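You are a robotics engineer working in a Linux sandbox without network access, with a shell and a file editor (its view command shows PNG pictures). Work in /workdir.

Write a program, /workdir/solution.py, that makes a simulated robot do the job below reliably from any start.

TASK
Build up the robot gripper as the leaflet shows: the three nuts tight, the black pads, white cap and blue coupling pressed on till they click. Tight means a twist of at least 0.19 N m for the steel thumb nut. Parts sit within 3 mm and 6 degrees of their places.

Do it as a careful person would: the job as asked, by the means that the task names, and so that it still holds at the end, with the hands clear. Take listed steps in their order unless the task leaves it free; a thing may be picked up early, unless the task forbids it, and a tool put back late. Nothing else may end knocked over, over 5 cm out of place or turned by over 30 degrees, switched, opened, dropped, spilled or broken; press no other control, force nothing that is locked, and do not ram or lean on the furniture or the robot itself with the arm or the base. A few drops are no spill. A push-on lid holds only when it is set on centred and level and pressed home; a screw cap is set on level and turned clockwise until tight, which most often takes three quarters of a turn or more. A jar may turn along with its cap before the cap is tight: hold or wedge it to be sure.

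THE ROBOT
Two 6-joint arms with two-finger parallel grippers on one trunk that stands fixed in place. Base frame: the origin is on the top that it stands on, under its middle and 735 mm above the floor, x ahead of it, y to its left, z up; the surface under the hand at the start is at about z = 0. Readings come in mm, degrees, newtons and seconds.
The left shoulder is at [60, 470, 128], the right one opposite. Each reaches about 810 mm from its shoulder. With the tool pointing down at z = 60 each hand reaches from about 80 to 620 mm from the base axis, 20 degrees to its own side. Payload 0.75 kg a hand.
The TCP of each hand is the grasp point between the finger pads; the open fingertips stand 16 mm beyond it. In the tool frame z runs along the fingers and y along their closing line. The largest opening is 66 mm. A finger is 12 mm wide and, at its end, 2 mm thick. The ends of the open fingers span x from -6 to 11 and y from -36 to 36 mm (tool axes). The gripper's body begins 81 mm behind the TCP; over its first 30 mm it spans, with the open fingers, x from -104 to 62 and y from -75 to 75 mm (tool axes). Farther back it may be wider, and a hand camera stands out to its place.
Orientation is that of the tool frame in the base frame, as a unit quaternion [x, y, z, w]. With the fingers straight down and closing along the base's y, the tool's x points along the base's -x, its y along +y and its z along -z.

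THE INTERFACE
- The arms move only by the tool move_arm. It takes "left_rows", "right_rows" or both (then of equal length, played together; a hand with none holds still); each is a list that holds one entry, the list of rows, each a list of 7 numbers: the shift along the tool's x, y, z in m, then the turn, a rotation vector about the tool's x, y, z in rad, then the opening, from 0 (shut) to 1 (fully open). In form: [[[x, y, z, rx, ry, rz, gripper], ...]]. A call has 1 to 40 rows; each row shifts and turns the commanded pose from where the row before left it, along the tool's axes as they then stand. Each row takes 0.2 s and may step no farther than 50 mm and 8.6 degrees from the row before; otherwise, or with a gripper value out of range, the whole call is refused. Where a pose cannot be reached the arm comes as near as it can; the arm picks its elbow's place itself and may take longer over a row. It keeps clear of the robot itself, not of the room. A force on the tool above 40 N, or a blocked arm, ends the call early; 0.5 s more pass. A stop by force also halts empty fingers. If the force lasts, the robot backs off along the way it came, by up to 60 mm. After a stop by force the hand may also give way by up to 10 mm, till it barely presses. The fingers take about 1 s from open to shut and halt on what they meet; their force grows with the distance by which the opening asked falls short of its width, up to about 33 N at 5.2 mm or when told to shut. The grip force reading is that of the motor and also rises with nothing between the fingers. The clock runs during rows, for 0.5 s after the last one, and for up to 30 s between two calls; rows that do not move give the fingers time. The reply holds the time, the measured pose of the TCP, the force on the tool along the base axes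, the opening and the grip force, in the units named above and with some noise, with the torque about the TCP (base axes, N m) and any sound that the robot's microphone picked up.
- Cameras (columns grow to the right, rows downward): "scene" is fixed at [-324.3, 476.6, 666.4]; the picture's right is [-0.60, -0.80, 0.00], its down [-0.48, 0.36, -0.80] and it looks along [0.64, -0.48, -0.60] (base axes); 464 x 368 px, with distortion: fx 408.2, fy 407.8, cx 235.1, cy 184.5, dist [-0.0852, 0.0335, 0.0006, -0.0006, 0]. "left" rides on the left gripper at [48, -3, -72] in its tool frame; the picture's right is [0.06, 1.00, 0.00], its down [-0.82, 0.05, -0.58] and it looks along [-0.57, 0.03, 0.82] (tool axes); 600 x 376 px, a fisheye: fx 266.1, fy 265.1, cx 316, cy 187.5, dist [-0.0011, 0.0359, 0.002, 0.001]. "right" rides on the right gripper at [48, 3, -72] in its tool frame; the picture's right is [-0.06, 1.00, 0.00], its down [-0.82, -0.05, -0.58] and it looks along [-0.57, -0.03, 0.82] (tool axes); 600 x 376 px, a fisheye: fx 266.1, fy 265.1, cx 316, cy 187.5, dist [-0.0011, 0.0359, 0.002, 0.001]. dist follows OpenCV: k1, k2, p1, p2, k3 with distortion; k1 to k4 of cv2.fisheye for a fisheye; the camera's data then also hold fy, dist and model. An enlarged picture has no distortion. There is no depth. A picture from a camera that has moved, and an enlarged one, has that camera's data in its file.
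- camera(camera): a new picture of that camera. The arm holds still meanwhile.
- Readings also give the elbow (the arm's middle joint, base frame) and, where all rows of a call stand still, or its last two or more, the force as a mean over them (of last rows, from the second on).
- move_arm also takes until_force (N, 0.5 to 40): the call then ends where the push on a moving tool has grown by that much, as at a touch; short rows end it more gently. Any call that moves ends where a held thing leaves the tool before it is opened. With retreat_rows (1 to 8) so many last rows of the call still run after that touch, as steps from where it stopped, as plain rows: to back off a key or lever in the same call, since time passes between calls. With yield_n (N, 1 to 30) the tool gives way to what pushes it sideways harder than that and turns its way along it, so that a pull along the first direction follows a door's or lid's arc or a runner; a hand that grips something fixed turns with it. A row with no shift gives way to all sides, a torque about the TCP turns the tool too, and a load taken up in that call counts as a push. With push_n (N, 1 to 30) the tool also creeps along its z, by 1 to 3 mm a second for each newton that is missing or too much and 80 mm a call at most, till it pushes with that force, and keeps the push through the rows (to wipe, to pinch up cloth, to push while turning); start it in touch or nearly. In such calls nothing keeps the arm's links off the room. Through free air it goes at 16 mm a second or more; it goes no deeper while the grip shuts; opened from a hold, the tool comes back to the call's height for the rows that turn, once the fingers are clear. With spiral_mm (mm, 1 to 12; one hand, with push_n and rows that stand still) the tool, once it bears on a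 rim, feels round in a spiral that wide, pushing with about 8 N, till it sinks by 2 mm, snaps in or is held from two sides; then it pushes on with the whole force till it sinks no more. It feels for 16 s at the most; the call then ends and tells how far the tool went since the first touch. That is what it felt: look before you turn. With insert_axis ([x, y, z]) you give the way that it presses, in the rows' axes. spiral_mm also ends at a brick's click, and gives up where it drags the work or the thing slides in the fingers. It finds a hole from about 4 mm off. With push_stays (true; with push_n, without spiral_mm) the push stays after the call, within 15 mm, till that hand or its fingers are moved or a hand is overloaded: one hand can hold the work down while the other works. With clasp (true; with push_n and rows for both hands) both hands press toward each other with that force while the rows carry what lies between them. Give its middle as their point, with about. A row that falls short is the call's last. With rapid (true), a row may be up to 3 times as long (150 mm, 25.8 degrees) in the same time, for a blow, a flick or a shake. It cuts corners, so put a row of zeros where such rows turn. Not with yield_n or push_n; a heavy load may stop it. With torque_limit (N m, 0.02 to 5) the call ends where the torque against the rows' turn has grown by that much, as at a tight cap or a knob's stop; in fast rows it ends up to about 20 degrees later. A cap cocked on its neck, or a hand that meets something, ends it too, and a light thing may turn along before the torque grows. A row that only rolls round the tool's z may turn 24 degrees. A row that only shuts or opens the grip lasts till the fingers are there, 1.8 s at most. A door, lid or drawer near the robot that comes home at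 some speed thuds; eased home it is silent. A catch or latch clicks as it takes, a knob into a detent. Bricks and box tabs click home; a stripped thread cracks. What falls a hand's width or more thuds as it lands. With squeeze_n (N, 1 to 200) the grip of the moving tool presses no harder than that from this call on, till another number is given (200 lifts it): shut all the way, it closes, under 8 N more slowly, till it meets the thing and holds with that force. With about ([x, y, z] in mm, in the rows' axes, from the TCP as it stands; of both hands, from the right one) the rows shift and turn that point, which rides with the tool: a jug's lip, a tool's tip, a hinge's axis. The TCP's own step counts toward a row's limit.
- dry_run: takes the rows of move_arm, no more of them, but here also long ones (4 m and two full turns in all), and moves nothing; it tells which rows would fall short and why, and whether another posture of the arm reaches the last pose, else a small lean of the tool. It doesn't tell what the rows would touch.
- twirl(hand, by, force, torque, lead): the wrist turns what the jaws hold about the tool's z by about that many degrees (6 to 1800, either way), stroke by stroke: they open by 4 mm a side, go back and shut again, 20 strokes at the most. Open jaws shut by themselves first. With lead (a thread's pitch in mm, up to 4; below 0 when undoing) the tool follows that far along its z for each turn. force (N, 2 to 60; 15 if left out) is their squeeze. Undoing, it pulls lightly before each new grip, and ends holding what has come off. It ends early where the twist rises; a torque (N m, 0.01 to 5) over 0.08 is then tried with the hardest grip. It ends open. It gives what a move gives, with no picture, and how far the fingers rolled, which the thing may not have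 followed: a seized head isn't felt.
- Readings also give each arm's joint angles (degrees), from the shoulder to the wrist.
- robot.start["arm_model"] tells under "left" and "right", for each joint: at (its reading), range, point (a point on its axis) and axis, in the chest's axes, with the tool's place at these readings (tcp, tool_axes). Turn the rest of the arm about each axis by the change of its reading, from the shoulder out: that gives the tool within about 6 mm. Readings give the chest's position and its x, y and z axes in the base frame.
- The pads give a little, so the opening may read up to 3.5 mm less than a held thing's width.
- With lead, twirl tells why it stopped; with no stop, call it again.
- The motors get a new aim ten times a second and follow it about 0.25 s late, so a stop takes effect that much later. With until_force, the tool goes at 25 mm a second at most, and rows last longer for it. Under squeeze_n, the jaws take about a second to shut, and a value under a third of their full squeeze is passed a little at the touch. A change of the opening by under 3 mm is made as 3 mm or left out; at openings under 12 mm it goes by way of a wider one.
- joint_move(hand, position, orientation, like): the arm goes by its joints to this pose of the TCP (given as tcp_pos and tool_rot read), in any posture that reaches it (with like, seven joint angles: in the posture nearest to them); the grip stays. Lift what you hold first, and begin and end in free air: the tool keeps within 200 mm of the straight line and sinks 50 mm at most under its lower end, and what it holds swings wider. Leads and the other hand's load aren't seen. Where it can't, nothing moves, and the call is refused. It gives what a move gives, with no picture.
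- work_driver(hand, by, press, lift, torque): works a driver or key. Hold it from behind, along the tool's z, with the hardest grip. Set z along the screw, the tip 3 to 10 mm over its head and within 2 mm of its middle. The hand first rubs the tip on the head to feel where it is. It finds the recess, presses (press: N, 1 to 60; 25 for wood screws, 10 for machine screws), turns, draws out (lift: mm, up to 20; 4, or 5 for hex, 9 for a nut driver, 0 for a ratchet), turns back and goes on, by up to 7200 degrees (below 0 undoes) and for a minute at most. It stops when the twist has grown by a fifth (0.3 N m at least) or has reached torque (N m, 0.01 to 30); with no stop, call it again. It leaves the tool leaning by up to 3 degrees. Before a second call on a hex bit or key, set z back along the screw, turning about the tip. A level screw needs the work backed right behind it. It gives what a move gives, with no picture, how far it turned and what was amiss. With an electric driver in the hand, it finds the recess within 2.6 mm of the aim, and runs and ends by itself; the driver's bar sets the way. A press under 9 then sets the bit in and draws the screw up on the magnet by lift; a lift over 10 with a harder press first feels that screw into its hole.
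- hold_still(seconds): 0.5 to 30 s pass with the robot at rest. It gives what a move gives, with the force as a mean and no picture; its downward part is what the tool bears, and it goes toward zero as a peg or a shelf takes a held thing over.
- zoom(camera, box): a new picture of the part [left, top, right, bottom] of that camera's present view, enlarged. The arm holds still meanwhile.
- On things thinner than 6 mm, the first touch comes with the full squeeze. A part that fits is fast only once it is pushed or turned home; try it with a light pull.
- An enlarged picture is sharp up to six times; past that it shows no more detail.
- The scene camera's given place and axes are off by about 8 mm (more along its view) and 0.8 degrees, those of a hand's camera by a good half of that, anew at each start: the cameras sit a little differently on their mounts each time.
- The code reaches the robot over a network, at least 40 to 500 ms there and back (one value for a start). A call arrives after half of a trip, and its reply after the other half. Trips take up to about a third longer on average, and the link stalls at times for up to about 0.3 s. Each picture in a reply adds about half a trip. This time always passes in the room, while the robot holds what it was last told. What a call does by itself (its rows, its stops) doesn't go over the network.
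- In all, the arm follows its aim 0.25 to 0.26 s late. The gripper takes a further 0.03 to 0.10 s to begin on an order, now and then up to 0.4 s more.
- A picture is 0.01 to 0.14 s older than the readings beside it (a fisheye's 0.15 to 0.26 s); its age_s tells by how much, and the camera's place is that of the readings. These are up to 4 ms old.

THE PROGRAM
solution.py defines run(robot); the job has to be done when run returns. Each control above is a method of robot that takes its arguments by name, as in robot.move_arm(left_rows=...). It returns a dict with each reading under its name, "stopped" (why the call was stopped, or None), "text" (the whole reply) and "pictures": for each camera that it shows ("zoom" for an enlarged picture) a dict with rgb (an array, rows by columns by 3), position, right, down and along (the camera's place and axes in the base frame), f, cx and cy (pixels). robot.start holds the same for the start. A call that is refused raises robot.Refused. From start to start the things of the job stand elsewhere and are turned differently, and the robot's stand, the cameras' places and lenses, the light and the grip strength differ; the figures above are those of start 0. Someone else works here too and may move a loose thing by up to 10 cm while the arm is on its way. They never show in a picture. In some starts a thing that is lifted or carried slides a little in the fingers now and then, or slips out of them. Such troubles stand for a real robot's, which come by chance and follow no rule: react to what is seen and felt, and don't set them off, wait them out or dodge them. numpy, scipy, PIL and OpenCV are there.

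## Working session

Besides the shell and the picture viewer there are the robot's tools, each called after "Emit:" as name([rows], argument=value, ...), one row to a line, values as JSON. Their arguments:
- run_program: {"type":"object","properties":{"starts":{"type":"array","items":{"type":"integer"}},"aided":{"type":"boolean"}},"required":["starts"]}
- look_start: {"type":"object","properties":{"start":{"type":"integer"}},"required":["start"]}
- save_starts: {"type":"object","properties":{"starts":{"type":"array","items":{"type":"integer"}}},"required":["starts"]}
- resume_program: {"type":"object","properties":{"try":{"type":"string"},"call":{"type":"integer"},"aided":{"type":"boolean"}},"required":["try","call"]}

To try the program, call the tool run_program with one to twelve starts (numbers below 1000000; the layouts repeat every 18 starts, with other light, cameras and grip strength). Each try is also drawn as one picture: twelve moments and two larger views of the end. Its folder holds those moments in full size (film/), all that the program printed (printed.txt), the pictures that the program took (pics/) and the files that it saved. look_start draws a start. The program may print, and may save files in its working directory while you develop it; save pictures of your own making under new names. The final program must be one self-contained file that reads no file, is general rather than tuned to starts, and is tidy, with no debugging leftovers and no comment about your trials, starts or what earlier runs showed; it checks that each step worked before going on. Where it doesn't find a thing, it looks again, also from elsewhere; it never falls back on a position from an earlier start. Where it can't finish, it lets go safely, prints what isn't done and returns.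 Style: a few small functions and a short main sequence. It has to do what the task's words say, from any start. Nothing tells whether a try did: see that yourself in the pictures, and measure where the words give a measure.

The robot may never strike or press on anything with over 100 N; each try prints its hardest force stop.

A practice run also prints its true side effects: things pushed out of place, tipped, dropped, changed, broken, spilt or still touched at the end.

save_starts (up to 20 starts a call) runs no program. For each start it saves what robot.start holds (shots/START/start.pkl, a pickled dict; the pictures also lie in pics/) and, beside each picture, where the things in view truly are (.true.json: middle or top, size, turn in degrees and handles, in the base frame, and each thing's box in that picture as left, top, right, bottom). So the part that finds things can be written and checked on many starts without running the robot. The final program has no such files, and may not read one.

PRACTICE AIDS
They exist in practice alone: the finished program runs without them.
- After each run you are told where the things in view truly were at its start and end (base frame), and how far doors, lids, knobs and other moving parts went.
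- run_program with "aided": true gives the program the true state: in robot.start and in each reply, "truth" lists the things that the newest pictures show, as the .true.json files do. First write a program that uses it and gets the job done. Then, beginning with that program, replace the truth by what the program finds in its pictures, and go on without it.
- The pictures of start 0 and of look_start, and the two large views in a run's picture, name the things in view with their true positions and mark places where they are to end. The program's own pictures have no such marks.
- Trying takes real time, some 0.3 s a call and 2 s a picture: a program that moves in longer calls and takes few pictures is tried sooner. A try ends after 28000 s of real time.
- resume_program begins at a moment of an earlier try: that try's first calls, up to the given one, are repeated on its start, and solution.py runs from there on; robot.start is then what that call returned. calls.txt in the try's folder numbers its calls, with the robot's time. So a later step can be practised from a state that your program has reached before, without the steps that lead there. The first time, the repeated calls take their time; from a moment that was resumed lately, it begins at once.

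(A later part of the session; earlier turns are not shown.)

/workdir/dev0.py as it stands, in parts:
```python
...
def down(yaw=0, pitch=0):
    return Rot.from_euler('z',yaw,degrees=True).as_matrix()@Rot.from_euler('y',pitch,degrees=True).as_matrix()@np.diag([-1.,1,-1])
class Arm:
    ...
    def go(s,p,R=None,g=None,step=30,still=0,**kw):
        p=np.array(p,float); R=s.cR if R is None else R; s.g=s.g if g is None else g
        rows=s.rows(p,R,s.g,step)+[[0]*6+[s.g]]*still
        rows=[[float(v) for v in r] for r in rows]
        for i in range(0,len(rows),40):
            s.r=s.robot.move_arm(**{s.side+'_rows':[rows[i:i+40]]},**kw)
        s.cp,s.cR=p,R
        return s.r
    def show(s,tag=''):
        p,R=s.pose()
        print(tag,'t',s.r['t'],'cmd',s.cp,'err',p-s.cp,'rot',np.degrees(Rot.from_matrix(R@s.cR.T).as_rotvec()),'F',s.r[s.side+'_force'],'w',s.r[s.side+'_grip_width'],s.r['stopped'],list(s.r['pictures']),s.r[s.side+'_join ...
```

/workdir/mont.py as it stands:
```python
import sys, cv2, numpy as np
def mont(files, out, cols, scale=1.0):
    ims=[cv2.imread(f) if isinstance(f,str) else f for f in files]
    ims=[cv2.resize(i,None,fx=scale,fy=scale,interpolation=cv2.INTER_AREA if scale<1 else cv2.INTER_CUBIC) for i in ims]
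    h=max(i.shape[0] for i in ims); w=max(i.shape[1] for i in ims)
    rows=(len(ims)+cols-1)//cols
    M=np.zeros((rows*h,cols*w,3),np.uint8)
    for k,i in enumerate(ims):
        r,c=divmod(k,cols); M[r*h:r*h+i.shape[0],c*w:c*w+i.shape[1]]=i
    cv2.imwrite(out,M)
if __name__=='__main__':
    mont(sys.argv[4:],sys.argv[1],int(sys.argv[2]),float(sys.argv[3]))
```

Emit:
run_program(starts=[0])

```text
start 0: the program ran to its end; ended at 49 s after 56 calls; force stops 0; side effects: none; picture: runs/003_start0/film.png
truly, at the start (base frame, mm): base jaw middle [220.0, 97.0, 24.0], turned 54.0 degrees; brass dowel middle [421.0, 1.0, 11.0], turned -7.0 degrees; gripper finger middle [338.0, 81.0, 8.0], turned 155.0 degrees; base jaw middle [118.0, 67.0, 24.0], turned 112.0 degrees; brass dowel middle [414.0, -269.0, 11.0], turned 69.0 degrees; gripper finger middle [134.0, 195.0, 8.0], turned 8.0 degrees; base jaw middle [123.0, 291.0, 24.0], turned 121.0 degrees; brass dowel middle [401.0, -82.0, 11.0], turned -19.0 degrees; gripper finger middle [289.0, 229.0, 8.0], turned -119.0 degrees; ejector spring middle [406.0, 132.0, 13.0], turned 19.0 degrees; ejector star middle [482.0, 225.0, 4.0], turned 20.0 degrees; steel thumb nut middle [342.0, -416.0, 8.0], turned 156.0 degrees; grip pad middle [432.0, -189.0, 8.0], turned 59.0 degrees; steel thumb nut middle [448.0, -361.0, 8.0], turned 74.0 degrees; grip pad middle [351.0, -350.0, 8.0], turned -129.0 degrees; steel thumb nut middle [343.0, -165.0, 8.0], turned 56.0 degrees
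truly, at the end (base frame, mm): base jaw middle [220.0, 97.0, 24.0], turned 54.0 degrees; brass dowel middle [421.0, 1.0, 11.0], turned -7.0 degrees; gripper finger middle [338.0, 81.0, 8.0], turned 155.0 degrees; base jaw middle [118.0, 67.0, 24.0], turned 112.0 degrees; brass dowel middle [414.0, -269.0, 11.0], turned 69.0 degrees; gripper finger middle [134.0, 195.0, 8.0], turned 8.0 degrees; base jaw middle [123.0, 291.0, 24.0], turned 121.0 degrees; brass dowel middle [401.0, -82.0, 11.0], turned -19.0 degrees; gripper finger middle [289.0, 229.0, 8.0], turned -119.0 degrees; ejector spring middle [406.0, 132.0, 13.0], turned 19.0 degrees; ejector star middle [482.0, 225.0, 4.0], turned 20.0 degrees; steel thumb nut middle [342.0, -416.0, 8.0], turned 156.0 degrees; grip pad middle [432.0, -189.0, 8.0], turned 59.0 degrees; steel thumb nut middle [448.0, -361.0, 8.0], turned 74.0 degrees; grip pad middle [351.0, -350.0, 8.0], turned -129.0 degrees; steel thumb nut middle [343.0, -165.0, 8.0], turned 56.0 degrees
.1, 17.1, 0.0, 81.8, -0.1, 81.2, 57.2]
ax2 -1 t 40.0 cmd [300. 100. 150.] err [ 0.4 -0.4  0.5] rot [ 0.   -0.23  0.11] F [2.1, -4.5, 2.3] w 66.0 None [] [57.1, 17.1, 0.0, 81.9, -0.1, 80.9, 57.2]
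ax2 -1 t 40.8 cmd [300. 100. 149.] err [ 0.4 -0.3  1.4] rot [ 0.   -0.23  0.11] F [1.7, -2.7, 2.2] w 66.0 None [] [57.1, 17.1, 0.0, 81.9, -0.1, 80.9, 57.2]
ax2 -1 t 41.7 cmd [300. 100. 148.] err [ 0.8 -0.9  1.4] rot [-0.11 -0.34  0.11] F [1.4, -3.3, 2.4] w 66.0 None [] [57.1, 17.1, 0.0, 82.1, -0.1, 80.5, 57.2]
ax2 -1 t 42.5 cmd [300. 100. 147.] err [ 0.7 -0.9  1.8] rot [-0.11 -0.23  0.11] F [1.4, -3.3, 1.5] w 66.0 None [] [57.1, 17.1, 0.0, 82.2, -0.1, 80.5, 57.2]
ax2 -1 t 43.4 cmd [300. 100. 146.] err [ 0.4 -0.1  1. ] rot [ 0.   -0.23  0.11] F [1.7, -4.5, 2.6] w 66.0 None [] [57.1, 17.1, 0.0, 82.6, -0.1, 80.2, 57.2]
ax2 1 t 44.3 cmd [300. 100. 147.] err [ 0.4  0.  -0.1] rot [ 0.   -0.23  0.11] F [0.7, -2.1, 0.5] w 66.0 None [] [57.1, 17.1, 0.0, 82.6, -0.1, 80.2, 57.2]
ax2 1 t 45.1 cmd [300. 100. 148.] err [ 0.2  0.2 -1.1] rot [ 0.   -0.11  0.11] F [-0.8, 0.9, -1.0] w 66.0 None [] [57.1, 17.1, 0.0, 82.6, -0.1, 80.3, 57.2]
ax2 1 t 46.0 cmd [300. 100. 149.] err [-0.2  0.5 -1.9] rot [ 0.11 -0.11  0.11] F [-0.3, 0.2, -1.7] w 66.0 None [] [57.1, 17.1, 0.0, 82.6, -0.1, 80.4, 57.2]
ax2 1 t 46.9 cmd [300. 100. 150.] err [-0.2  0.6 -2.8] rot [ 0.23 -0.11  0.11] F [-1.2, 1.7, -1.5] w 66.0 None [] [57.1, 17.1, 0.0, 82.6, -0.1, 80.5, 57.2]
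23.154356956481934
dict_keys(['stopped', 'text', 'taken', 'pictures']) taken
dict_keys(['stopped', 'text', '5.76 times; it has an f, cx and cy of its own', 'pictures']) 5.76 times; it has an f, cx and cy of its own
t: 49.0
left_tcp_pos: [299.8, 100.5, 147.5]
left_tool_rot: [-0.001, 1.0, 0.002, 0.001]
left_force: [-0.9, 1.3, -2.4]
left_mean force: [-1.3, 1.6, -1.56]
left_moment: [-0.11, -0.09, 0.0]
left_grip_width: 66.0
left_grasp_force: 0.0
left_joint angles: [57.1, 17.1, 0.0, 82.5, -0.1, 80.5, 57.2]
left_elbow: [139.0, 348.1, 397.0]
right_tcp_pos: [308.7, -169.9, 257.0]
right_tool_rot: [-0.002, 1.0, -0.006, -0.004]
right_force: [0.0, -0.7, 0.3]
right_mean force: [-0.2, -0.18, 0.02]
right_moment: [-0.02, 0.03, -0.03]
right_grip_width: 66.0
right_grasp_force: 0.2
right_joint angles: [50.3, 6.9, 0.0, 75.9, 0.0, 98.1, 50.0]
right_elbow: [120.9, -396.9, 418.9]
chest position: [0.0, -0.0, 128.1]
chest axes: [[1.0, 0.0, 0.0], [0.0, 1.0, 0.0], [0.0, 0.0, 1.0]]
every row is in reach dict_keys(['stopped', 'text', 'every row is in reach', 'pictures'])
```

```bash
cd /workdir; cat runs/003*/printed.txt; ls runs/003*/pics | wc -l; head -5 runs/003*/calls.txt
```

```text
zero t 0.8 cmd [334.6 110.3 255.4] err [-0.3  0.   0. ] rot [-0.11  0.12  0.  ] F [1.0, -0.5, 1.0] w 66.0 None [] [52.6, 21.1, 0.0, 55.7, 0.1, 104.2, 52.2]
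t: 0.8
left_tcp_pos: [334.3, 110.3, 255.4]
left_tool_rot: [0.004, 1.0, 0.006, -0.006]
left_force: [1.0, -0.5, 1.0]
left_mean force: [0.8, -1.29, 0.61]
left_moment: [0.05, -0.07, 0.04]
left_grip_width: 66.0
left_grasp_force: 0.0
left_joint angles: [52.6, 21.1, 0.0, 55.7, 0.1, 104.2, 52.2]
left_elbow: [158.9, 339.9, 386.2]
right_tcp_pos: [308.8, -169.8, 256.6]
right_tool_rot: [-0.002, 1.0, -0.006, -0.004]
right_force: [-0.8, 0.6, 0.9]
right_mean force: [-0.09, 0.49, -0.02]
right_moment: [0.01, 0.0, 0.0]
right_grip_width: 66.0
right_grasp_force: 0.0
right_joint angles: [50.3, 6.9, 0.0, 75.9, 0.0, 98.0, 50.0]
right_elbow: [120.9, -396.9, 418.9]
left joints allow a turn about the tool's z of: [220.0, -120.0]
chest position: [0.0, -0.0, 128.1]
chest axes: [[1.0, 0.0, 0.0], [0.0, 1.0, 0.0], [0.0, 0.0, 1.0]]
zero t 1.7 cmd [334.6 110.3 255.4] err [-0.3  0.   0. ] rot [-0.11  0.12  0.  ] F [1.0, -1.0, 1.5] w 66.0 None [] [52.6, 21.1, 0.0, 55.7, 0.1, 104.2, 52.2]
mv t 3.2 cmd [300. 100. 150.] err [ 0.5  0.7 -5.1] rot [ 0.69  0.34 -0.11] F [6.0, -7.8, 0.1] w 66.0 None [] [57.0, 17.6, 0.0, 82.2, -0.1, 80.9, 56.8]
still t 4.6 cmd [300. 100. 150.] err [ 0.5  1.  -5.4] rot [ 0.57  0.23 -0.11] F [4.8, -7.1, 1.3] w 66.0 None [] [57.0, 17.5, 0.0, 82.5, -0.1, 80.7, 56.9]
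ax0 1 t 5.5 cmd [301. 100. 150.] err [-0.6  1.1 -5.3] rot [ 0.57  0.23 -0.11] F [3.4, -6.6, 0.1] w 66.0 None [] [57.0, 17.5, 0.0, 82.5, -0.1, 80.7, 56.9]
ax0 1 t 6.4 cmd [302. 100. 150.] err [-1.6  1.1 -5.2] rot [ 0.57  0.23 -0.11] F [-0.2, -0.7, -1.3] w 66.0 None [] [57.0, 17.4, 0.0, 82.5, -0.1, 80.7, 56.9]
ax0 1 t 7.2 cmd [303. 100. 150.] err [-2.2  1.3 -5.1] rot [ 0.57  0.23 -0.11] F [-0.3, 0.6, -2.4] w 66.0 None [] [56.9, 17.4, 0.0, 82.5, -0.1, 80.7, 56.8]
ax0 1 t 8.1 cmd [304. 100. 150.] err [-2.7  1.6 -4.8] rot [ 0.46  0.11 -0.11] F [-1.2, 1.3, -2.2] w 66.0 None [] [56.9, 17.4, 0.0, 82.5, -0.1, 80.7, 56.8]
ax0 -1 t 9.0 cmd [303. 100. 150.] err [-1.5  1.8 -4.5] rot [ 0.46  0.11 -0.11] F [-0.8, 1.4, -1.5] w 66.0 None [] [56.8, 17.4, 0.0, 82.4, -0.1, 80.7, 56.8]
ax0 -1 t 9.8 cmd [302. 100. 150.] err [-0.4  1.7 -4.3] rot [ 0.46  0.11 -0.11] F [-1.5, 0.5, -2.8] w 66.0 None [] [56.8, 17.4, 0.0, 82.4, -0.2, 80.7, 56.8]
ax0 -1 t 10.7 cmd [301. 100. 150.] err [ 0.7  1.7 -4.1] rot [ 0.46  0.11 -0.11] F [1.2, -1.6, -0.7] w 66.0 None [] [56.8, 17.4, 0.0, 82.4, -0.2, 80.7, 56.8]
ax0 -1 t 11.6 cmd [300. 100. 150.] err [ 1.2  1.3 -4. ] rot [0.46 0.11 0.  ] F [2.0, -3.4, -0.6] w 66.0 None [] [56.9, 17.4, 0.0, 82.4, -0.2, 80.7, 56.9]
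ax0 -1 t 12.5 cmd [299. 100. 150.] err [ 1.6  1.  -3.7] rot [0.34 0.11 0.11] F [2.9, -4.9, 0.5] w 66.0 None [] [57.0, 17.4, 0.0, 82.4, -0.2, 80.7, 57.0]
ax0 -1 t 13.4 cmd [298. 100. 150.] err [ 2.1  0.7 -3.6] rot [0.34 0.11 0.11] F [3.2, -3.9, 0.1] w 66.0 None [] [57.1, 17.4, 0.0, 82.4, -0.2, 80.7, 57.1]
ax0 -1 t 14.3 cmd [297. 100. 150.] err [ 1.8  0.  -3.8] rot [0.34 0.   0.11] F [4.5, -6.2, 0.6] w 66.0 None [] [57.2, 17.3, 0.0, 82.4, -0.2, 80.7, 57.3]
ax0 -1 t 15.2 cmd [296. 100. 150.] err [ 1.7 -0.6 -3.8] rot [0.46 0.11 0.  ] F [4.2, -6.6, 0.9] w 66.0 None [] [57.4, 17.3, 0.0, 82.4, -0.2, 80.7, 57.4]
ax0 1 t 16.1 cmd [297. 100. 150.] err [ 0.6 -0.5 -3.7] rot [0.46 0.11 0.  ] F [2.5, -3.1, -0.7] w 66.0 None [] [57.4, 17.3, 0.0, 82.5, -0.2, 80.7, 57.4]
ax0 1 t 17.1 cmd [298. 100. 150.] err [-0.4 -0.5 -3.6] rot [0.46 0.   0.  ] F [2.5, -3.4, -0.4] w 66.0 None [] [57.4, 17.3, 0.0, 82.5, -0.2, 80.7, 57.4]
ax0 1 t 18.0 cmd [299. 100. 150.] err [-1.4 -0.4 -3.5] rot [0.34 0.   0.  ] F [0.6, -1.9, -0.7] w 66.0 None [] [57.4, 17.3, 0.0, 82.5, -0.2, 80.7, 57.4]
ax0 1 t 18.8 cmd [300. 100. 150.] err [-2.  -0.2 -3.4] rot [0.34 0.   0.  ] F [-0.4, 0.8, -1.6] w 66.0 None [] [57.3, 17.2, 0.0, 82.5, -0.2, 80.7, 57.3]
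ax1 1 t 19.7 cmd [300. 101. 150.] err [-1.1 -0.6 -3.5] rot [0.34 0.   0.  ] F [1.6, -2.9, -0.1] w 66.0 None [] [57.2, 17.2, 0.0, 82.4, -0.2, 80.7, 57.2]
ax1 1 t 20.6 cmd [300. 102. 150.] err [-1.  -1.5 -3.4] rot [0.34 0.   0.  ] F [0.7, -2.5, -0.8] w 66.0 None [] [57.2, 17.2, 0.0, 82.4, -0.2, 80.7, 57.2]
ax1 1 t 21.5 cmd [300. 103. 150.] err [-1.  -1.5 -4.3] rot [0.57 0.11 0.  ] F [4.9, -6.3, 1.1] w 66.0 None [] [57.1, 17.2, 0.0, 82.7, -0.2, 80.7, 57.1]
ax1 1 t 22.4 cmd [300. 104. 150.] err [-0.3 -1.7 -4.8] rot [0.57 0.23 0.  ] F [5.5, -8.2, 2.0] w 66.0 None [] [57.0, 17.2, 0.0, 82.8, -0.2, 80.7, 57.0]
ax1 -1 t 23.2 cmd [300. 103. 150.] err [-0.3 -0.6 -4.8] rot [0.57 0.23 0.  ] F [4.5, -6.0, 1.4] w 66.0 None [] [57.0, 17.2, 0.0, 82.8, -0.2, 80.6, 57.0]
ax1 -1 t 24.1 cmd [300. 102. 150.] err [-0.3  0.4 -4.7] rot [0.57 0.11 0.  ] F [1.7, -2.3, -0.8] w 66.0 None [] [57.0, 17.2, 0.0, 82.8, -0.2, 80.6, 57.0]
ax1 -1 t 24.9 cmd [300. 101. 150.] err [-0.3  1.4 -4.6] rot [0.57 0.11 0.  ] F [0.9, -1.3, -1.2] w 66.0 None [] [57.0, 17.1, 0.0, 82.8, -0.2, 80.6, 57.0]
ax1 -1 t 25.9 cmd [300. 100. 150.] err [-0.3  2.3 -4.4] rot [0.57 0.11 0.  ] F [-1.5, 2.3, -2.8] w 66.0 None [] [57.0, 17.1, 0.0, 82.8, -0.2, 80.6, 57.0]
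ax1 -1 t 26.8 cmd [300.  99. 150.] err [-0.6  2.5 -3.8] rot [0.46 0.11 0.11] F [-1.8, 3.8, -3.4] w 66.0 None [] [57.0, 17.1, 0.0, 82.7, -0.2, 80.6, 57.1]
ax1 -1 t 27.7 cmd [300.  98. 150.] err [ 0.3  2.5 -0.9] rot [ 0.23 -0.11  0.11] F [-3.2, 5.0, -1.8] w 66.0 None [] [57.1, 17.1, 0.0, 82.2, -0.2, 80.9, 57.1]
ax1 -1 t 28.6 cmd [300.  97. 150.] err [ 0.2  2.7 -0.1] rot [ 0.11 -0.23  0.11] F [-4.0, 6.1, -2.2] w 66.0 None [] [57.1, 17.1, 0.0, 82.0, -0.2, 80.9, 57.2]
ax1 -1 t 29.5 cmd [300.  96. 150.] err [0.1 3.  0.4] rot [ 0.   -0.23  0.11] F [-3.7, 6.0, -2.3] w 66.0 None [] [57.2, 17.1, 0.0, 81.8, -0.2, 80.9, 57.2]
ax1 1 t 30.3 cmd [300.  97. 150.] err [0.1 1.9 0.5] rot [ 0.   -0.23  0.11] F [-1.1, 2.3, 0.1] w 66.0 None [] [57.2, 17.1, 0.0, 81.8, -0.2, 80.9, 57.3]
ax1 1 t 31.2 cmd [300.  98. 150.] err [0.1 0.9 0.5] rot [ 0.   -0.23  0.11] F [-1.8, 1.3, -0.2] w 66.0 None [] [57.2, 17.2, 0.0, 81.8, -0.2, 80.9, 57.3]
ax1 1 t 32.1 cmd [300.  99. 150.] err [ 0.1 -0.2  0.5] rot [ 0.   -0.23  0.11] F [0.8, -2.5, 1.3] w 66.0 None [] [57.2, 17.2, 0.0, 81.8, -0.1, 80.9, 57.3]
ax1 1 t 33.0 cmd [300. 100. 150.] err [ 0.1 -1.1  0.4] rot [ 0.   -0.23  0.11] F [1.2, -2.6, 0.9] w 66.0 None [] [57.2, 17.2, 0.0, 81.8, -0.1, 80.9, 57.3]
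ax2 1 t 33.8 cmd [300. 100. 151.] err [ 0.3 -0.9 -0.6] rot [ 0.   -0.23  0.11] F [1.3, -2.9, 1.1] w 66.0 None [] [57.1, 17.2, 0.0, 81.8, -0.1, 80.9, 57.2]
ax2 1 t 34.7 cmd [300. 100. 152.] err [ 0.6 -0.6 -1.7] rot [ 0.   -0.23  0.11] F [0.7, -1.8, -0.6] w 66.0 None [] [57.1, 17.1, 0.0, 81.9, -0.1, 80.9, 57.2]
ax2 1 t 35.6 cmd [300. 100. 153.] err [ 0.3 -0.3 -2.5] rot [ 0.11 -0.11  0.11] F [1.9, -1.7, 0.3] w 66.0 None [] [57.1, 17.1, 0.0, 81.9, -0.1, 81.0, 57.2]
ax2 1 t 36.5 cmd [300. 100. 154.] err [-0.3  0.4 -3.6] rot [0.34 0.   0.11] F [-0.2, 1.2, -1.6] w 66.0 None [] [57.1, 17.1, 0.0, 81.9, -0.1, 81.3, 57.2]
ax2 -1 t 37.4 cmd [300. 100. 153.] err [-0.3  0.4 -2.4] rot [0.34 0.   0.11] F [0.6, -1.0, -0.2] w 66.0 None [] [57.1, 17.1, 0.0, 81.9, -0.1, 81.3, 57.2]
ax2 -1 t 38.2 cmd [300. 100. 152.] err [-0.3  0.4 -1.4] rot [0.34 0.   0.11] F [-0.1, -0.1, -1.2] w 66.0 None [] [57.1, 17.1, 0.0, 81.8, -0.1, 81.3, 57.2]
ax2 -1 t 39.1 cmd [300. 100. 151.] err [ 0.   0.1 -0.3] rot [ 0.23 -0.11  0.11] F [0.8, -2.9, 1.5] w 66.0 None [] [57.1, 17.1, 0.0, 81.8, -0.1, 81.2, 57.2]
ax2 -1 t 40.0 cmd [300. 100. 150.] err [ 0.4 -0.4  0.5] rot [ 0.   -0.23  0.11] F [2.1, -4.5, 2.3] w 66.0 None [] [57.1, 17.1, 0.0, 81.9, -0.1, 80.9, 57.2]
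ax2 -1 t 40.8 cmd [300. 100. 149.] err [ 0.4 -0.3  1.4] rot [ 0.   -0.23  0.11] F [1.7, -2.7, 2.2] w 66.0 None [] [57.1, 17.1, 0.0, 81.9, -0.1, 80.9, 57.2]
ax2 -1 t 41.7 cmd [300. 100. 148.] err [ 0.8 -0.9  1.4] rot [-0.11 -0.34  0.11] F [1.4, -3.3, 2.4] w 66.0 None [] [57.1, 17.1, 0.0, 82.1, -0.1, 80.5, 57.2]
ax2 -1 t 42.5 cmd [300. 100. 147.] err [ 0.7 -0.9  1.8] rot [-0.11 -0.23  0.11] F [1.4, -3.3, 1.5] w 66.0 None [] [57.1, 17.1, 0.0, 82.2, -0.1, 80.5, 57.2]
ax2 -1 t 43.4 cmd [300. 100. 146.] err [ 0.4 -0.1  1. ] rot [ 0.   -0.23  0.11] F [1.7, -4.5, 2.6] w 66.0 None [] [57.1, 17.1, 0.0, 82.6, -0.1, 80.2, 57.2]
ax2 1 t 44.3 cmd [300. 100. 147.] err [ 0.4  0.  -0.1] rot [ 0.   -0.23  0.11] F [0.7, -2.1, 0.5] w 66.0 None [] [57.1, 17.1, 0.0, 82.6, -0.1, 80.2, 57.2]
ax2 1 t 45.1 cmd [300. 100. 148.] err [ 0.2  0.2 -1.1] rot [ 0.   -0.11  0.11] F [-0.8, 0.9, -1.0] w 66.0 None [] [57.1, 17.1, 0.0, 82.6, -0.1, 80.3, 57.2]
ax2 1 t 46.0 cmd [300. 100. 149.] err [-0.2  0.5 -1.9] rot [ 0.11 -0.11  0.11] F [-0.3, 0.2, -1.7] w 66.0 None [] [57.1, 17.1, 0.0, 82.6, -0.1, 80.4, 57.2]
ax2 1 t 46.9 cmd [300. 100. 150.] err [-0.2  0.6 -2.8] rot [ 0.23 -0.11  0.11] F [-1.2, 1.7, -1.5] w 66.0 None [] [57.1, 17.1, 0.0, 82.6, -0.1, 80.5, 57.2]
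23.154356956481934
dict_keys(['stopped', 'text', 'taken', 'pictures']) taken
dict_keys(['stopped', 'text', '5.76 times; it has an f, cx and cy of its own', 'pictures']) 5.76 times; it has an f, cx and cy of its own
t: 49.0
left_tcp_pos: [299.8, 100.5, 147.5]
left_tool_rot: [-0.001, 1.0, 0.002, 0.001]
left_force: [-0.9, 1.3, -2.4]
left_mean force: [-1.3, 1.6, -1.56]
left_moment: [-0.11, -0.09, 0.0]
left_grip_width: 66.0
left_grasp_force: 0.0
left_joint angles: [57.1, 17.1, 0.0, 82.5, -0.1, 80.5, 57.2]
left_elbow: [139.0, 348.1, 397.0]
right_tcp_pos: [308.7, -169.9, 257.0]
right_tool_rot: [-0.002, 1.0, -0.006, -0.004]
right_force: [0.0, -0.7, 0.3]
right_mean force: [-0.2, -0.18, 0.02]
right_moment: [-0.02, 0.03, -0.03]
right_grip_width: 66.0
right_grasp_force: 0.2
right_joint angles: [50.3, 6.9, 0.0, 75.9, 0.0, 98.1, 50.0]
right_elbow: [120.9, -396.9, 418.9]
chest position: [0.0, -0.0, 128.1]
chest axes: [[1.0, 0.0, 0.0], [0.0, 1.0, 0.0], [0.0, 0.0, 1.0]]
every row is in reach dict_keys(['stopped', 'text', 'every row is in reach', 'pictures'])
10
1 0.8 s move_arm
2 1.7 s move_arm
3 3.2 s move_arm
4 4.6 s move_arm
5 5.5 s move_arm
```

```bash
cd /workdir; cat >> dev0.py <<'E'
def project(cam,P):
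    P=np.atleast_2d(P)-cam['position']
    x,y,z=P@cam['right'],P@cam['down'],P@cam['along']
    if cam.get('model')=='fisheye':
        r=np.hypot(x,y)+1e-9; th=np.arctan2(r,z); k=cam['dist']
        d=th*(1+k[0]*th**2+k[1]*th**4+k[2]*th**6+k[3]*th**8)/r
        return np.c_[cam['cx']+cam['f']*x*d,cam['cy']+cam['fy']*y*d]
    return np.c_[cam['cx']+cam['f']*x/z,cam['cy']+cam['f']*y/z]
PICS={}
def keep(name,r,arm=None):
    p=list(r['pictures'].values())[0]
    cv2.imwrite(name+'.png',p['rgb'][:,:,::-1])
    PICS[name]=dict({k:v for k,v in p.items() if k!='rgb'},reading={k:v for k,v in arm.r.items() if k not in('pictures','text')} if arm else None)
    pickle.dump(PICS,open('pics.pkl','wb'))
    return p
E
cat dev0.py > solution.py; cat >> solution.py <<'E'
def run(robot):
    a=Arm(robot,'right'); b=Arm(robot,'left')
    b.go([250,250,250],down())
    c=np.array([300,-30,40.])
    k=0
    for yaw,pitch,h in [(0,0,150),(0,25,170),(0,25,120),(60,0,110),(-60,0,110),(0,-30,110)]:
        R=down(yaw,pitch)
        cam=R@np.array([48,3,-72.]); al=R@np.array([-0.57,-0.03,0.82])
        al2=R@np.array([-0.33,-0.03,0.94])
        p=c-al2*(h+90)-cam
        a.go(p,R,still=2); a.show()
        keep(f'b{k}',robot.camera(camera='right'),a)
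        keep(f'z{k}',robot.zoom(camera='right',box=[200,0,432,232]),a)
        k+=1
E

```

```text
(no output)
```

Emit:
run_program(starts=[0])

```text
start 0: the program ran to its end; ended at 20 s after 19 calls; force stops 0; side effects: none; picture: runs/004_start0/film.png
truly, at the start (base frame, mm): base jaw middle [220.0, 97.0, 24.0], turned 54.0 degrees; brass dowel middle [421.0, 1.0, 11.0], turned -7.0 degrees; gripper finger middle [338.0, 81.0, 8.0], turned 155.0 degrees; base jaw middle [118.0, 67.0, 24.0], turned 112.0 degrees; brass dowel middle [414.0, -269.0, 11.0], turned 69.0 degrees; gripper finger middle [134.0, 195.0, 8.0], turned 8.0 degrees; base jaw middle [123.0, 291.0, 24.0], turned 121.0 degrees; brass dowel middle [401.0, -82.0, 11.0], turned -19.0 degrees; gripper finger middle [289.0, 229.0, 8.0], turned -119.0 degrees; ejector spring middle [406.0, 132.0, 13.0], turned 19.0 degrees; ejector star middle [482.0, 225.0, 4.0], turned 20.0 degrees; steel thumb nut middle [342.0, -416.0, 8.0], turned 156.0 degrees; grip pad middle [432.0, -189.0, 8.0], turned 59.0 degrees; steel thumb nut middle [448.0, -361.0, 8.0], turned 74.0 degrees; grip pad middle [351.0, -350.0, 8.0], turned -129.0 degrees; steel thumb nut middle [343.0, -165.0, 8.0], turned 56.0 degrees
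truly, at the end (base frame, mm): base jaw middle [220.0, 97.0, 24.0], turned 54.0 degrees; brass dowel middle [421.0, 1.0, 11.0], turned -7.0 degrees; gripper finger middle [338.0, 81.0, 8.0], turned 155.0 degrees; base jaw middle [118.0, 67.0, 24.0], turned 112.0 degrees; brass dowel middle [414.0, -269.0, 11.0], turned 69.0 degrees; gripper finger middle [134.0, 195.0, 8.0], turned 8.0 degrees; base jaw middle [123.0, 291.0, 24.0], turned 121.0 degrees; brass dowel middle [401.0, -82.0, 11.0], turned -19.0 degrees; gripper finger middle [289.0, 229.0, 8.0], turned -119.0 degrees; ejector spring middle [406.0, 132.0, 13.0], turned 19.0 degrees; ejector star middle [482.0, 225.0, 4.0], turned 20.0 degrees; steel thumb nut middle [342.0, -416.0, 8.0], turned 156.0 degrees; grip pad middle [432.0, -189.0, 8.0], turned 59.0 degrees; steel thumb nut middle [448.0, -361.0, 8.0], turned 74.0 degrees; grip pad middle [351.0, -350.0, 8.0], turned -129.0 degrees; steel thumb nut middle [343.0, -165.0, 8.0], turned 56.0 degrees
 t 4.1 cmd [268.8 -25.8 193.6] err [ 0.4 -1.1  0.2] rot [-0.23 -0.11  0.11] F [-4.9, -8.6, -4.5] w 66.0 None [] [64.8, 27.6, 0.0, 57.2, -0.1, 95.4, 64.6]
 t 6.0 cmd [338.6  -25.2  212.22] err [-23.2    0.5   -6.02] rot [-0.16 -9.71 -0.2 ] F [-3.3, -4.6, -1.5] w 66.0 None [] [55.3, 50.0, 0.0, 15.7, 14.9, 122.3, 62.6]
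 t 8.0 cmd [333.69 -26.7  162.65] err [-18.19   0.9  -17.65] rot [-1.09 -8.67  0.36] F [10.3, 13.2, 3.1] w 66.0 None [] [55.2, 42.7, 0.0, 41.9, 13.2, 105.5, 57.5]
 t 11.3 cmd [288.4  -44.09 156.  ] err [-14.6    0.69 -22.4 ] rot [-1.06 -8.96 -0.28] F [4.1, 9.9, 1.2] w 66.0 None [] [67.0, 22.9, 0.0, 76.7, -8.9, 78.0, 8.8]
 t 16.0 cmd [293.6  -12.91 156.  ] err [-14.7   -0.89 -12.5 ] rot [-0.31 -9.49  0.03] F [-4.0, -8.7, -2.0] w 66.0 None [] [67.8, 28.2, 0.0, 66.3, -8.9, 82.2, 128.7]
 t 19.4 cmd [226.41 -27.   131.46] err [ -9.91   0.   -31.66] rot [-0.8  -9.62 -0.57] F [-0.2, 9.2, -1.2] w 66.0 None [] [86.3, 23.6, 0.0, 91.1, -42.7, 69.9, 103.5]
```

```bash
cd /workdir/runs/004*; python3 ../../mont.py ../../v/a.png 3 1 z?.png
```

```text
(no output)
```

View /workdir/v/a.png

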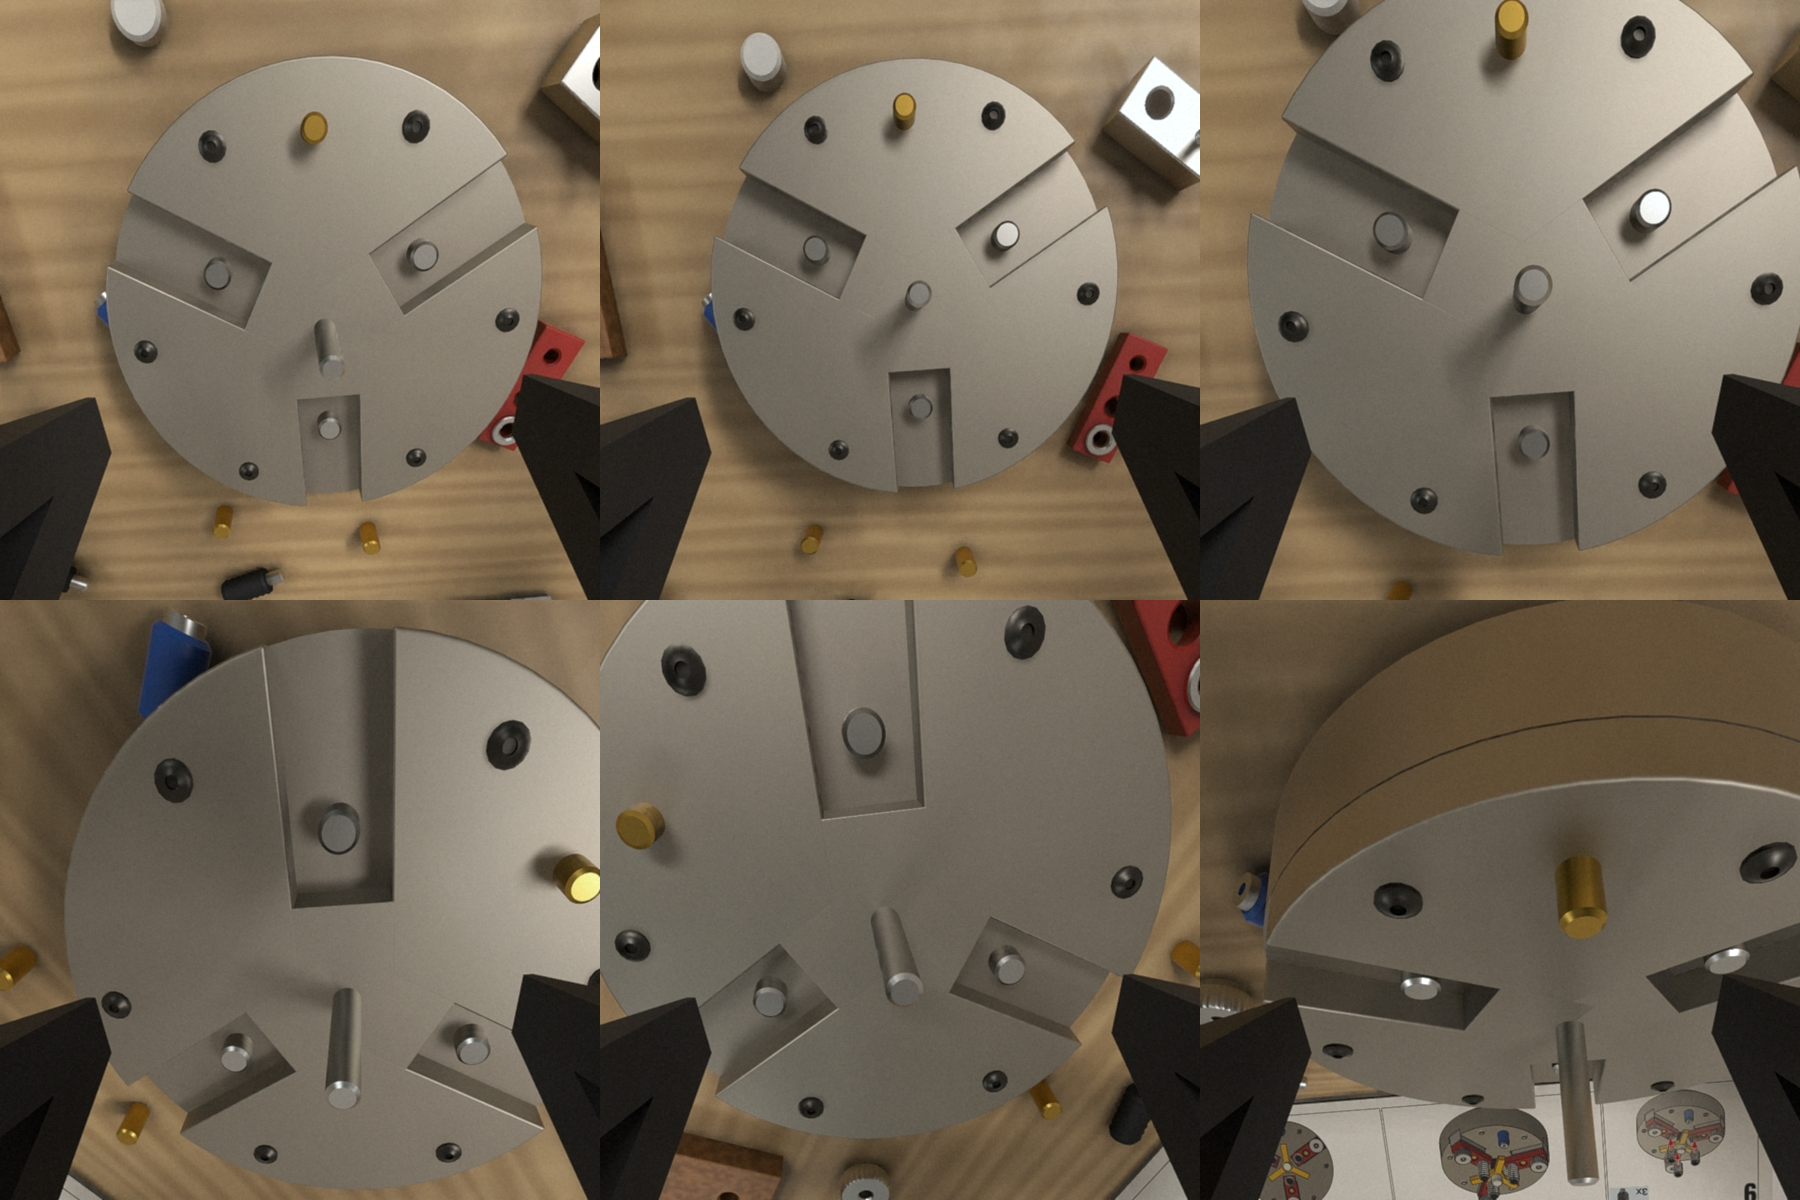

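```bash
cd /workdir; python3 mont.py v/a.png 4 1.0 shots/{6,7,8,9,10,11,12,13,14,15,16,17}/pics/000_scene.png; python3 -c "import torch" ; pip list 2>/dev/null | head -40; which gcc g++ cc
```

```text
Traceback (most recent call last):
  File "<string>", line 1, in <module>
    import torch
ModuleNotFoundError: No module named 'torch'
which: no gcc in (/usr/local/sbin:/usr/local/bin:/usr/sbin:/usr/bin:/sbin:/bin)
which: no g++ in (/usr/local/sbin:/usr/local/bin:/usr/sbin:/usr/bin:/sbin:/bin)
which: no cc in (/usr/local/sbin:/usr/local/bin:/usr/sbin:/usr/bin:/sbin:/bin)
```

View /workdir/v/a.png

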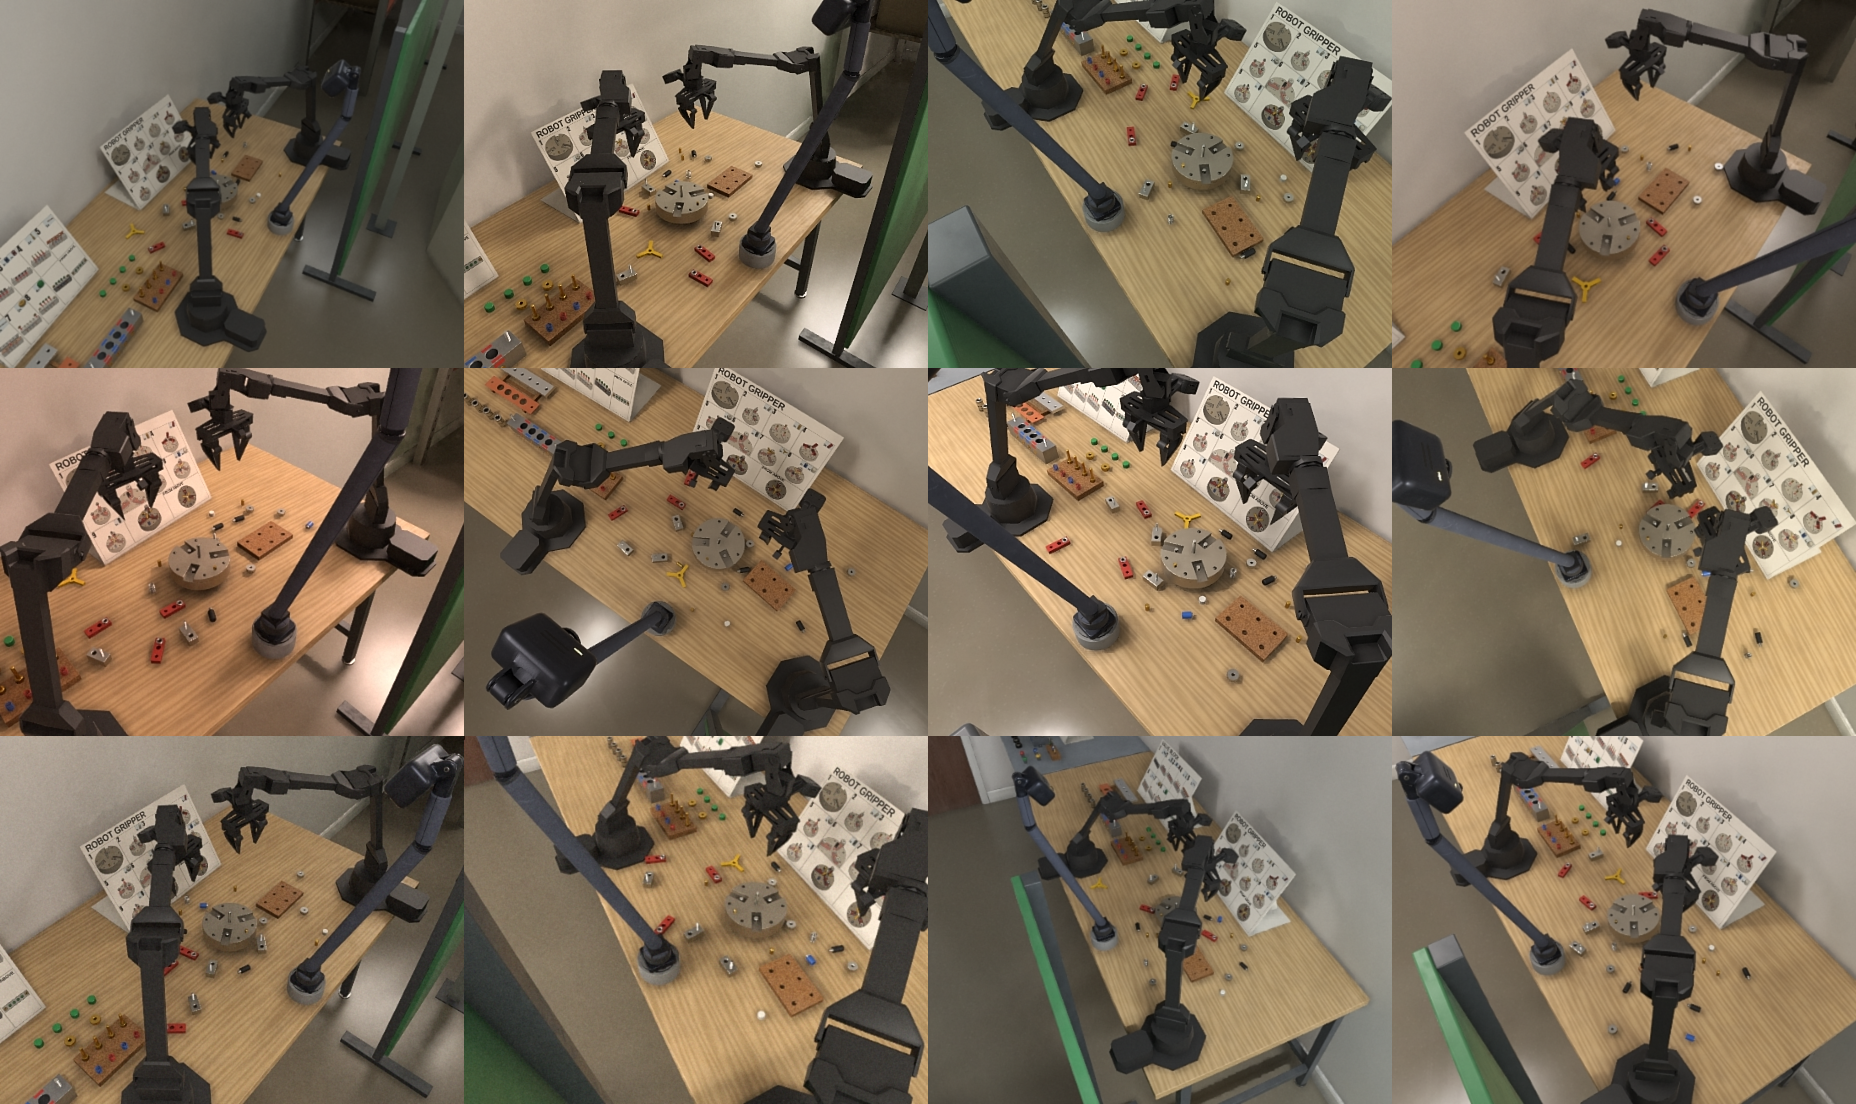

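```bash
cd /workdir; cat > kin.py <<'E'
import numpy as np
from scipy.spatial.transform import Rotation as Rot
def rx(a): c,s=np.cos(np.radians(a)),np.sin(np.radians(a)); return np.array([[1,0,0],[0,c,-s],[0,s,c]])
def ry(a): c,s=np.cos(np.radians(a)),np.sin(np.radians(a)); return np.array([[c,0,s],[0,1,0],[-s,0,c]])
def rz(a): c,s=np.cos(np.radians(a)),np.sin(np.radians(a)); return np.array([[c,-s,0],[s,c,0],[0,0,1]])
UP,UPA,FORE,HAND=305.94,78.69,300.,200.
def fk(side,q):
    s=-1 if side=='left' else 1
    R=rz(s*q[0]); p=np.array([60,-s*470,128.1])
    p=p+R@ry(q[1]-UPA)@[UP,0,0]
    R=R@ry(q[1]+q[2]-90); p=p+R@[FORE,0,0]
    R=R@rx(s*q[3])@ry(q[4])@rx(s*q[5])
    return p+R@[HAND,0,0],R@ry(90)
def ik(side,p,R,near):
    s=-1 if side=='left' else 1
    w=p-R[:,2]*HAND-[60,-s*470,128.1]
    r=np.hypot(w[0],w[1]); d=np.linalg.norm(w)
    if d>UP+FORE-0.5: return None
    el=np.degrees(np.arctan2(w[2],r))
    a=np.degrees(np.arccos((UP**2+d*d-FORE**2)/(2*UP*d))); b=np.degrees(np.arccos((FORE**2+d*d-UP**2)/(2*FORE*d)))
    q1=s*np.degrees(np.arctan2(w[1],w[0])); q2=UPA-el-a; q3=90-q2-(el-b)
    M=(rz(s*q1)@ry(q2+q3-90)).T@R@ry(-90)
    q5=np.degrees(np.arccos(np.clip(M[0,0],-1,1)))
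    q4=s*np.degrees(np.arctan2(M[1,0],-M[2,0])); q6=s*np.degrees(np.arctan2(M[0,1],M[0,2]))
    return np.array([q1,q2,q3,q4,q5,q6])
E
python3 - <<'E'
import pickle, numpy as np
from kin import *
np.set_printoptions(precision=2, suppress=True, linewidth=200)
for s in range(6):
    d=pickle.load(open(f'shots/{s}/start.pkl','rb'))
    for side in ['left','right']:
        q=np.delete(d[side+'_joint angles'],2)
        p,R=fk(side,q); R2=Rot.from_quat(d[side+'_tool_rot']).as_matrix()
        c=d['pictures'][side]
        print(s,side,p-d[side+'_tcp_pos'],np.degrees(Rot.from_matrix(R@R2.T).as_rotvec()),ik(side,np.array(d[side+'_tcp_pos']),R2,q)-q, R2.T@(c['position']-d[side+'_tcp_pos']),R2.T@c['along'],c['f'],c['cx'],c['cy'],c['dist'], d['arm_model'][side]['point'][1], d['chest position'])
P=pickle.load(open('runs/004_start0/pics.pkl','rb'))
for k in range(6):
    d=P[f'b{k}']['reading']; side='right'
    q=np.delete(d[side+'_joint angles'],2)
    p,R=fk(side,q); R2=Rot.from_quat(d[side+'_tool_rot']).as_matrix()
    print(p-d[side+'_tcp_pos'],np.degrees(Rot.from_matrix(R@R2.T).as_rotvec()),ik(side,np.array(d[side+'_tcp_pos']),R2,q)-q, P[f'z{k}']['f'],P[f'z{k}']['cx'],P[f'z{k}']['cy'],R2.T@P[f'z{k}']['along'])
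E
```

```text
0 left [ 0.41 -0.    0.02] [-0.09 -0.02  0.06] [ 0.06  0.01 -0.01 -0.04  0.08 -0.01] [ 47.88  -2.79 -70.67] [-0.57  0.03  0.82] 266.1 316.0 187.5 [-0.    0.04  0.    0.  ] [60.0, 470.0, 0.0] [0.0, -0.0, 128.1]
0 right [ 0.61  0.41 -0.26] [0.07 0.05 0.07] [ 0.07 -0.12  0.11 -0.09  0.03  0.13] [ 47.46   2.73 -71.66] [-0.57 -0.03  0.82] 266.1 316.0 187.5 [-0.    0.04  0.    0.  ] [60.0, -470.0, 0.0] [0.0, -0.0, 128.1]
1 left [ 0.04 -0.08 -0.69] [0.1  0.16 0.01] [ 0.03 -0.13  0.02 -0.06 -0.07  0.02] [ 47.39  -3.32 -70.56] [-0.57  0.04  0.82] 266.1 316.0 187.5 [-0.    0.04  0.    0.  ] [60.0, 470.0, 0.0] [-0.1, -0.1, 128.0]
1 right [ 0.06  0.25 -0.76] [-0.05  0.18 -0.01] [ 0.05 -0.12  0.04 -0.14 -0.05 -0.01] [ 47.61   2.53 -71.35] [-0.57 -0.03  0.82] 266.1 316.0 187.5 [-0.    0.04  0.    0.  ] [60.0, -470.0, 0.0] [-0.1, -0.1, 128.0]
2 left [-0.12 -0.23 -0.76] [ 0.08  0.2  -0.06] [ 0.02 -0.16  0.11 -0.12 -0.13  0.04] [ 47.55  -2.59 -70.96] [-0.57  0.04  0.82] 266.1 316.0 187.5 [-0.    0.04  0.    0.  ] [60.0, 470.0, 0.0] [0.0, 0.1, 128.0]
2 right [ 0.51  0.81 -0.28] [ 0.04  0.   -0.02] [-0.03 -0.15  0.12 -0.04  0.06 -0.06] [ 47.45   3.01 -71.46] [-0.57 -0.03  0.82] 266.1 316.0 187.5 [-0.    0.04  0.    0.  ] [60.0, -470.0, 0.0] [0.0, 0.1, 128.0]
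3 left [ 0.33  0.06 -0.18] [-0.01 -0.    0.02] [ 0.02 -0.06  0.03 -0.01  0.03 -0.  ] [ 47.89  -3.45 -70.54] [-0.57  0.03  0.82] 266.1 316.0 187.5 [-0.    0.04  0.    0.  ] [60.0, 470.0, 0.0] [0.0, 0.1, 128.1]
3 right [ 0.47  0.19 -0.5 ] [-0.    0.14  0.12] [ 0.01 -0.18  0.11 -0.03 -0.06  0.12] [ 47.97   2.8  -71.83] [-0.57 -0.03  0.82] 266.1 316.0 187.5 [-0.    0.04  0.    0.  ] [60.0, -470.0, 0.0] [0.0, 0.1, 128.1]
4 left [ 0.03 -0.16  0.02] [ 0.01 -0.   -0.11] [-0.04 -0.01  0.01  0.01 -0.    0.07] [ 47.69  -3.34 -70.33] [-0.58  0.04  0.82] 266.1 316.0 187.5 [-0.    0.04  0.    0.  ] [60.0, 470.0, 0.0] [-0.0, -0.1, 128.1]
4 right [ 0.19  0.42 -0.12] [0.05 0.06 0.1 ] [-0.01 -0.09  0.09 -0.07 -0.03  0.08] [ 47.76   2.77 -71.65] [-0.58 -0.03  0.82] 266.1 316.0 187.5 [-0.    0.04  0.    0.  ] [60.0, -470.0, 0.0] [-0.0, -0.1, 128.1]Traceback (most recent call last):
  File "<stdin>", line 10, in <module>
TypeError: unsupported operand type(s) for -: 'NoneType' and 'float'
```

```bash
cd /workdir; cat kin.py dev0.py > solution.py; cat >> solution.py <<'E'
def run(robot):
    a=Arm(robot,'right'); b=Arm(robot,'left')
    for g in (1,0.6,0.3,0.0):
        a.go(a.cp,g=g,still=5); 
        keep(f'f{int(g*10)}',robot.zoom(camera='right',box=[150,60,480,376]),a)
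        print(g,a.r['right_grip_width'],a.r['right_grasp_force'])
    R=rz(-90)@down(0,-55)
    print(ik('left',np.array([250,140,200]),R,None))
    b.go([250,140,200],R,still=2); b.show()
    for yaw in (0,90):
        for g in (1,0.3):
            a.go([250,-150,130],down(yaw),g=g,still=5); a.show()
            keep(f'g{yaw}_{int(g*10)}',robot.zoom(camera='left',box=[216,90,416,290]),a)
            PICS[f'g{yaw}_{int(g*10)}']['left']=b.r['left_tcp_pos']
E
```

```text
(no output)
```

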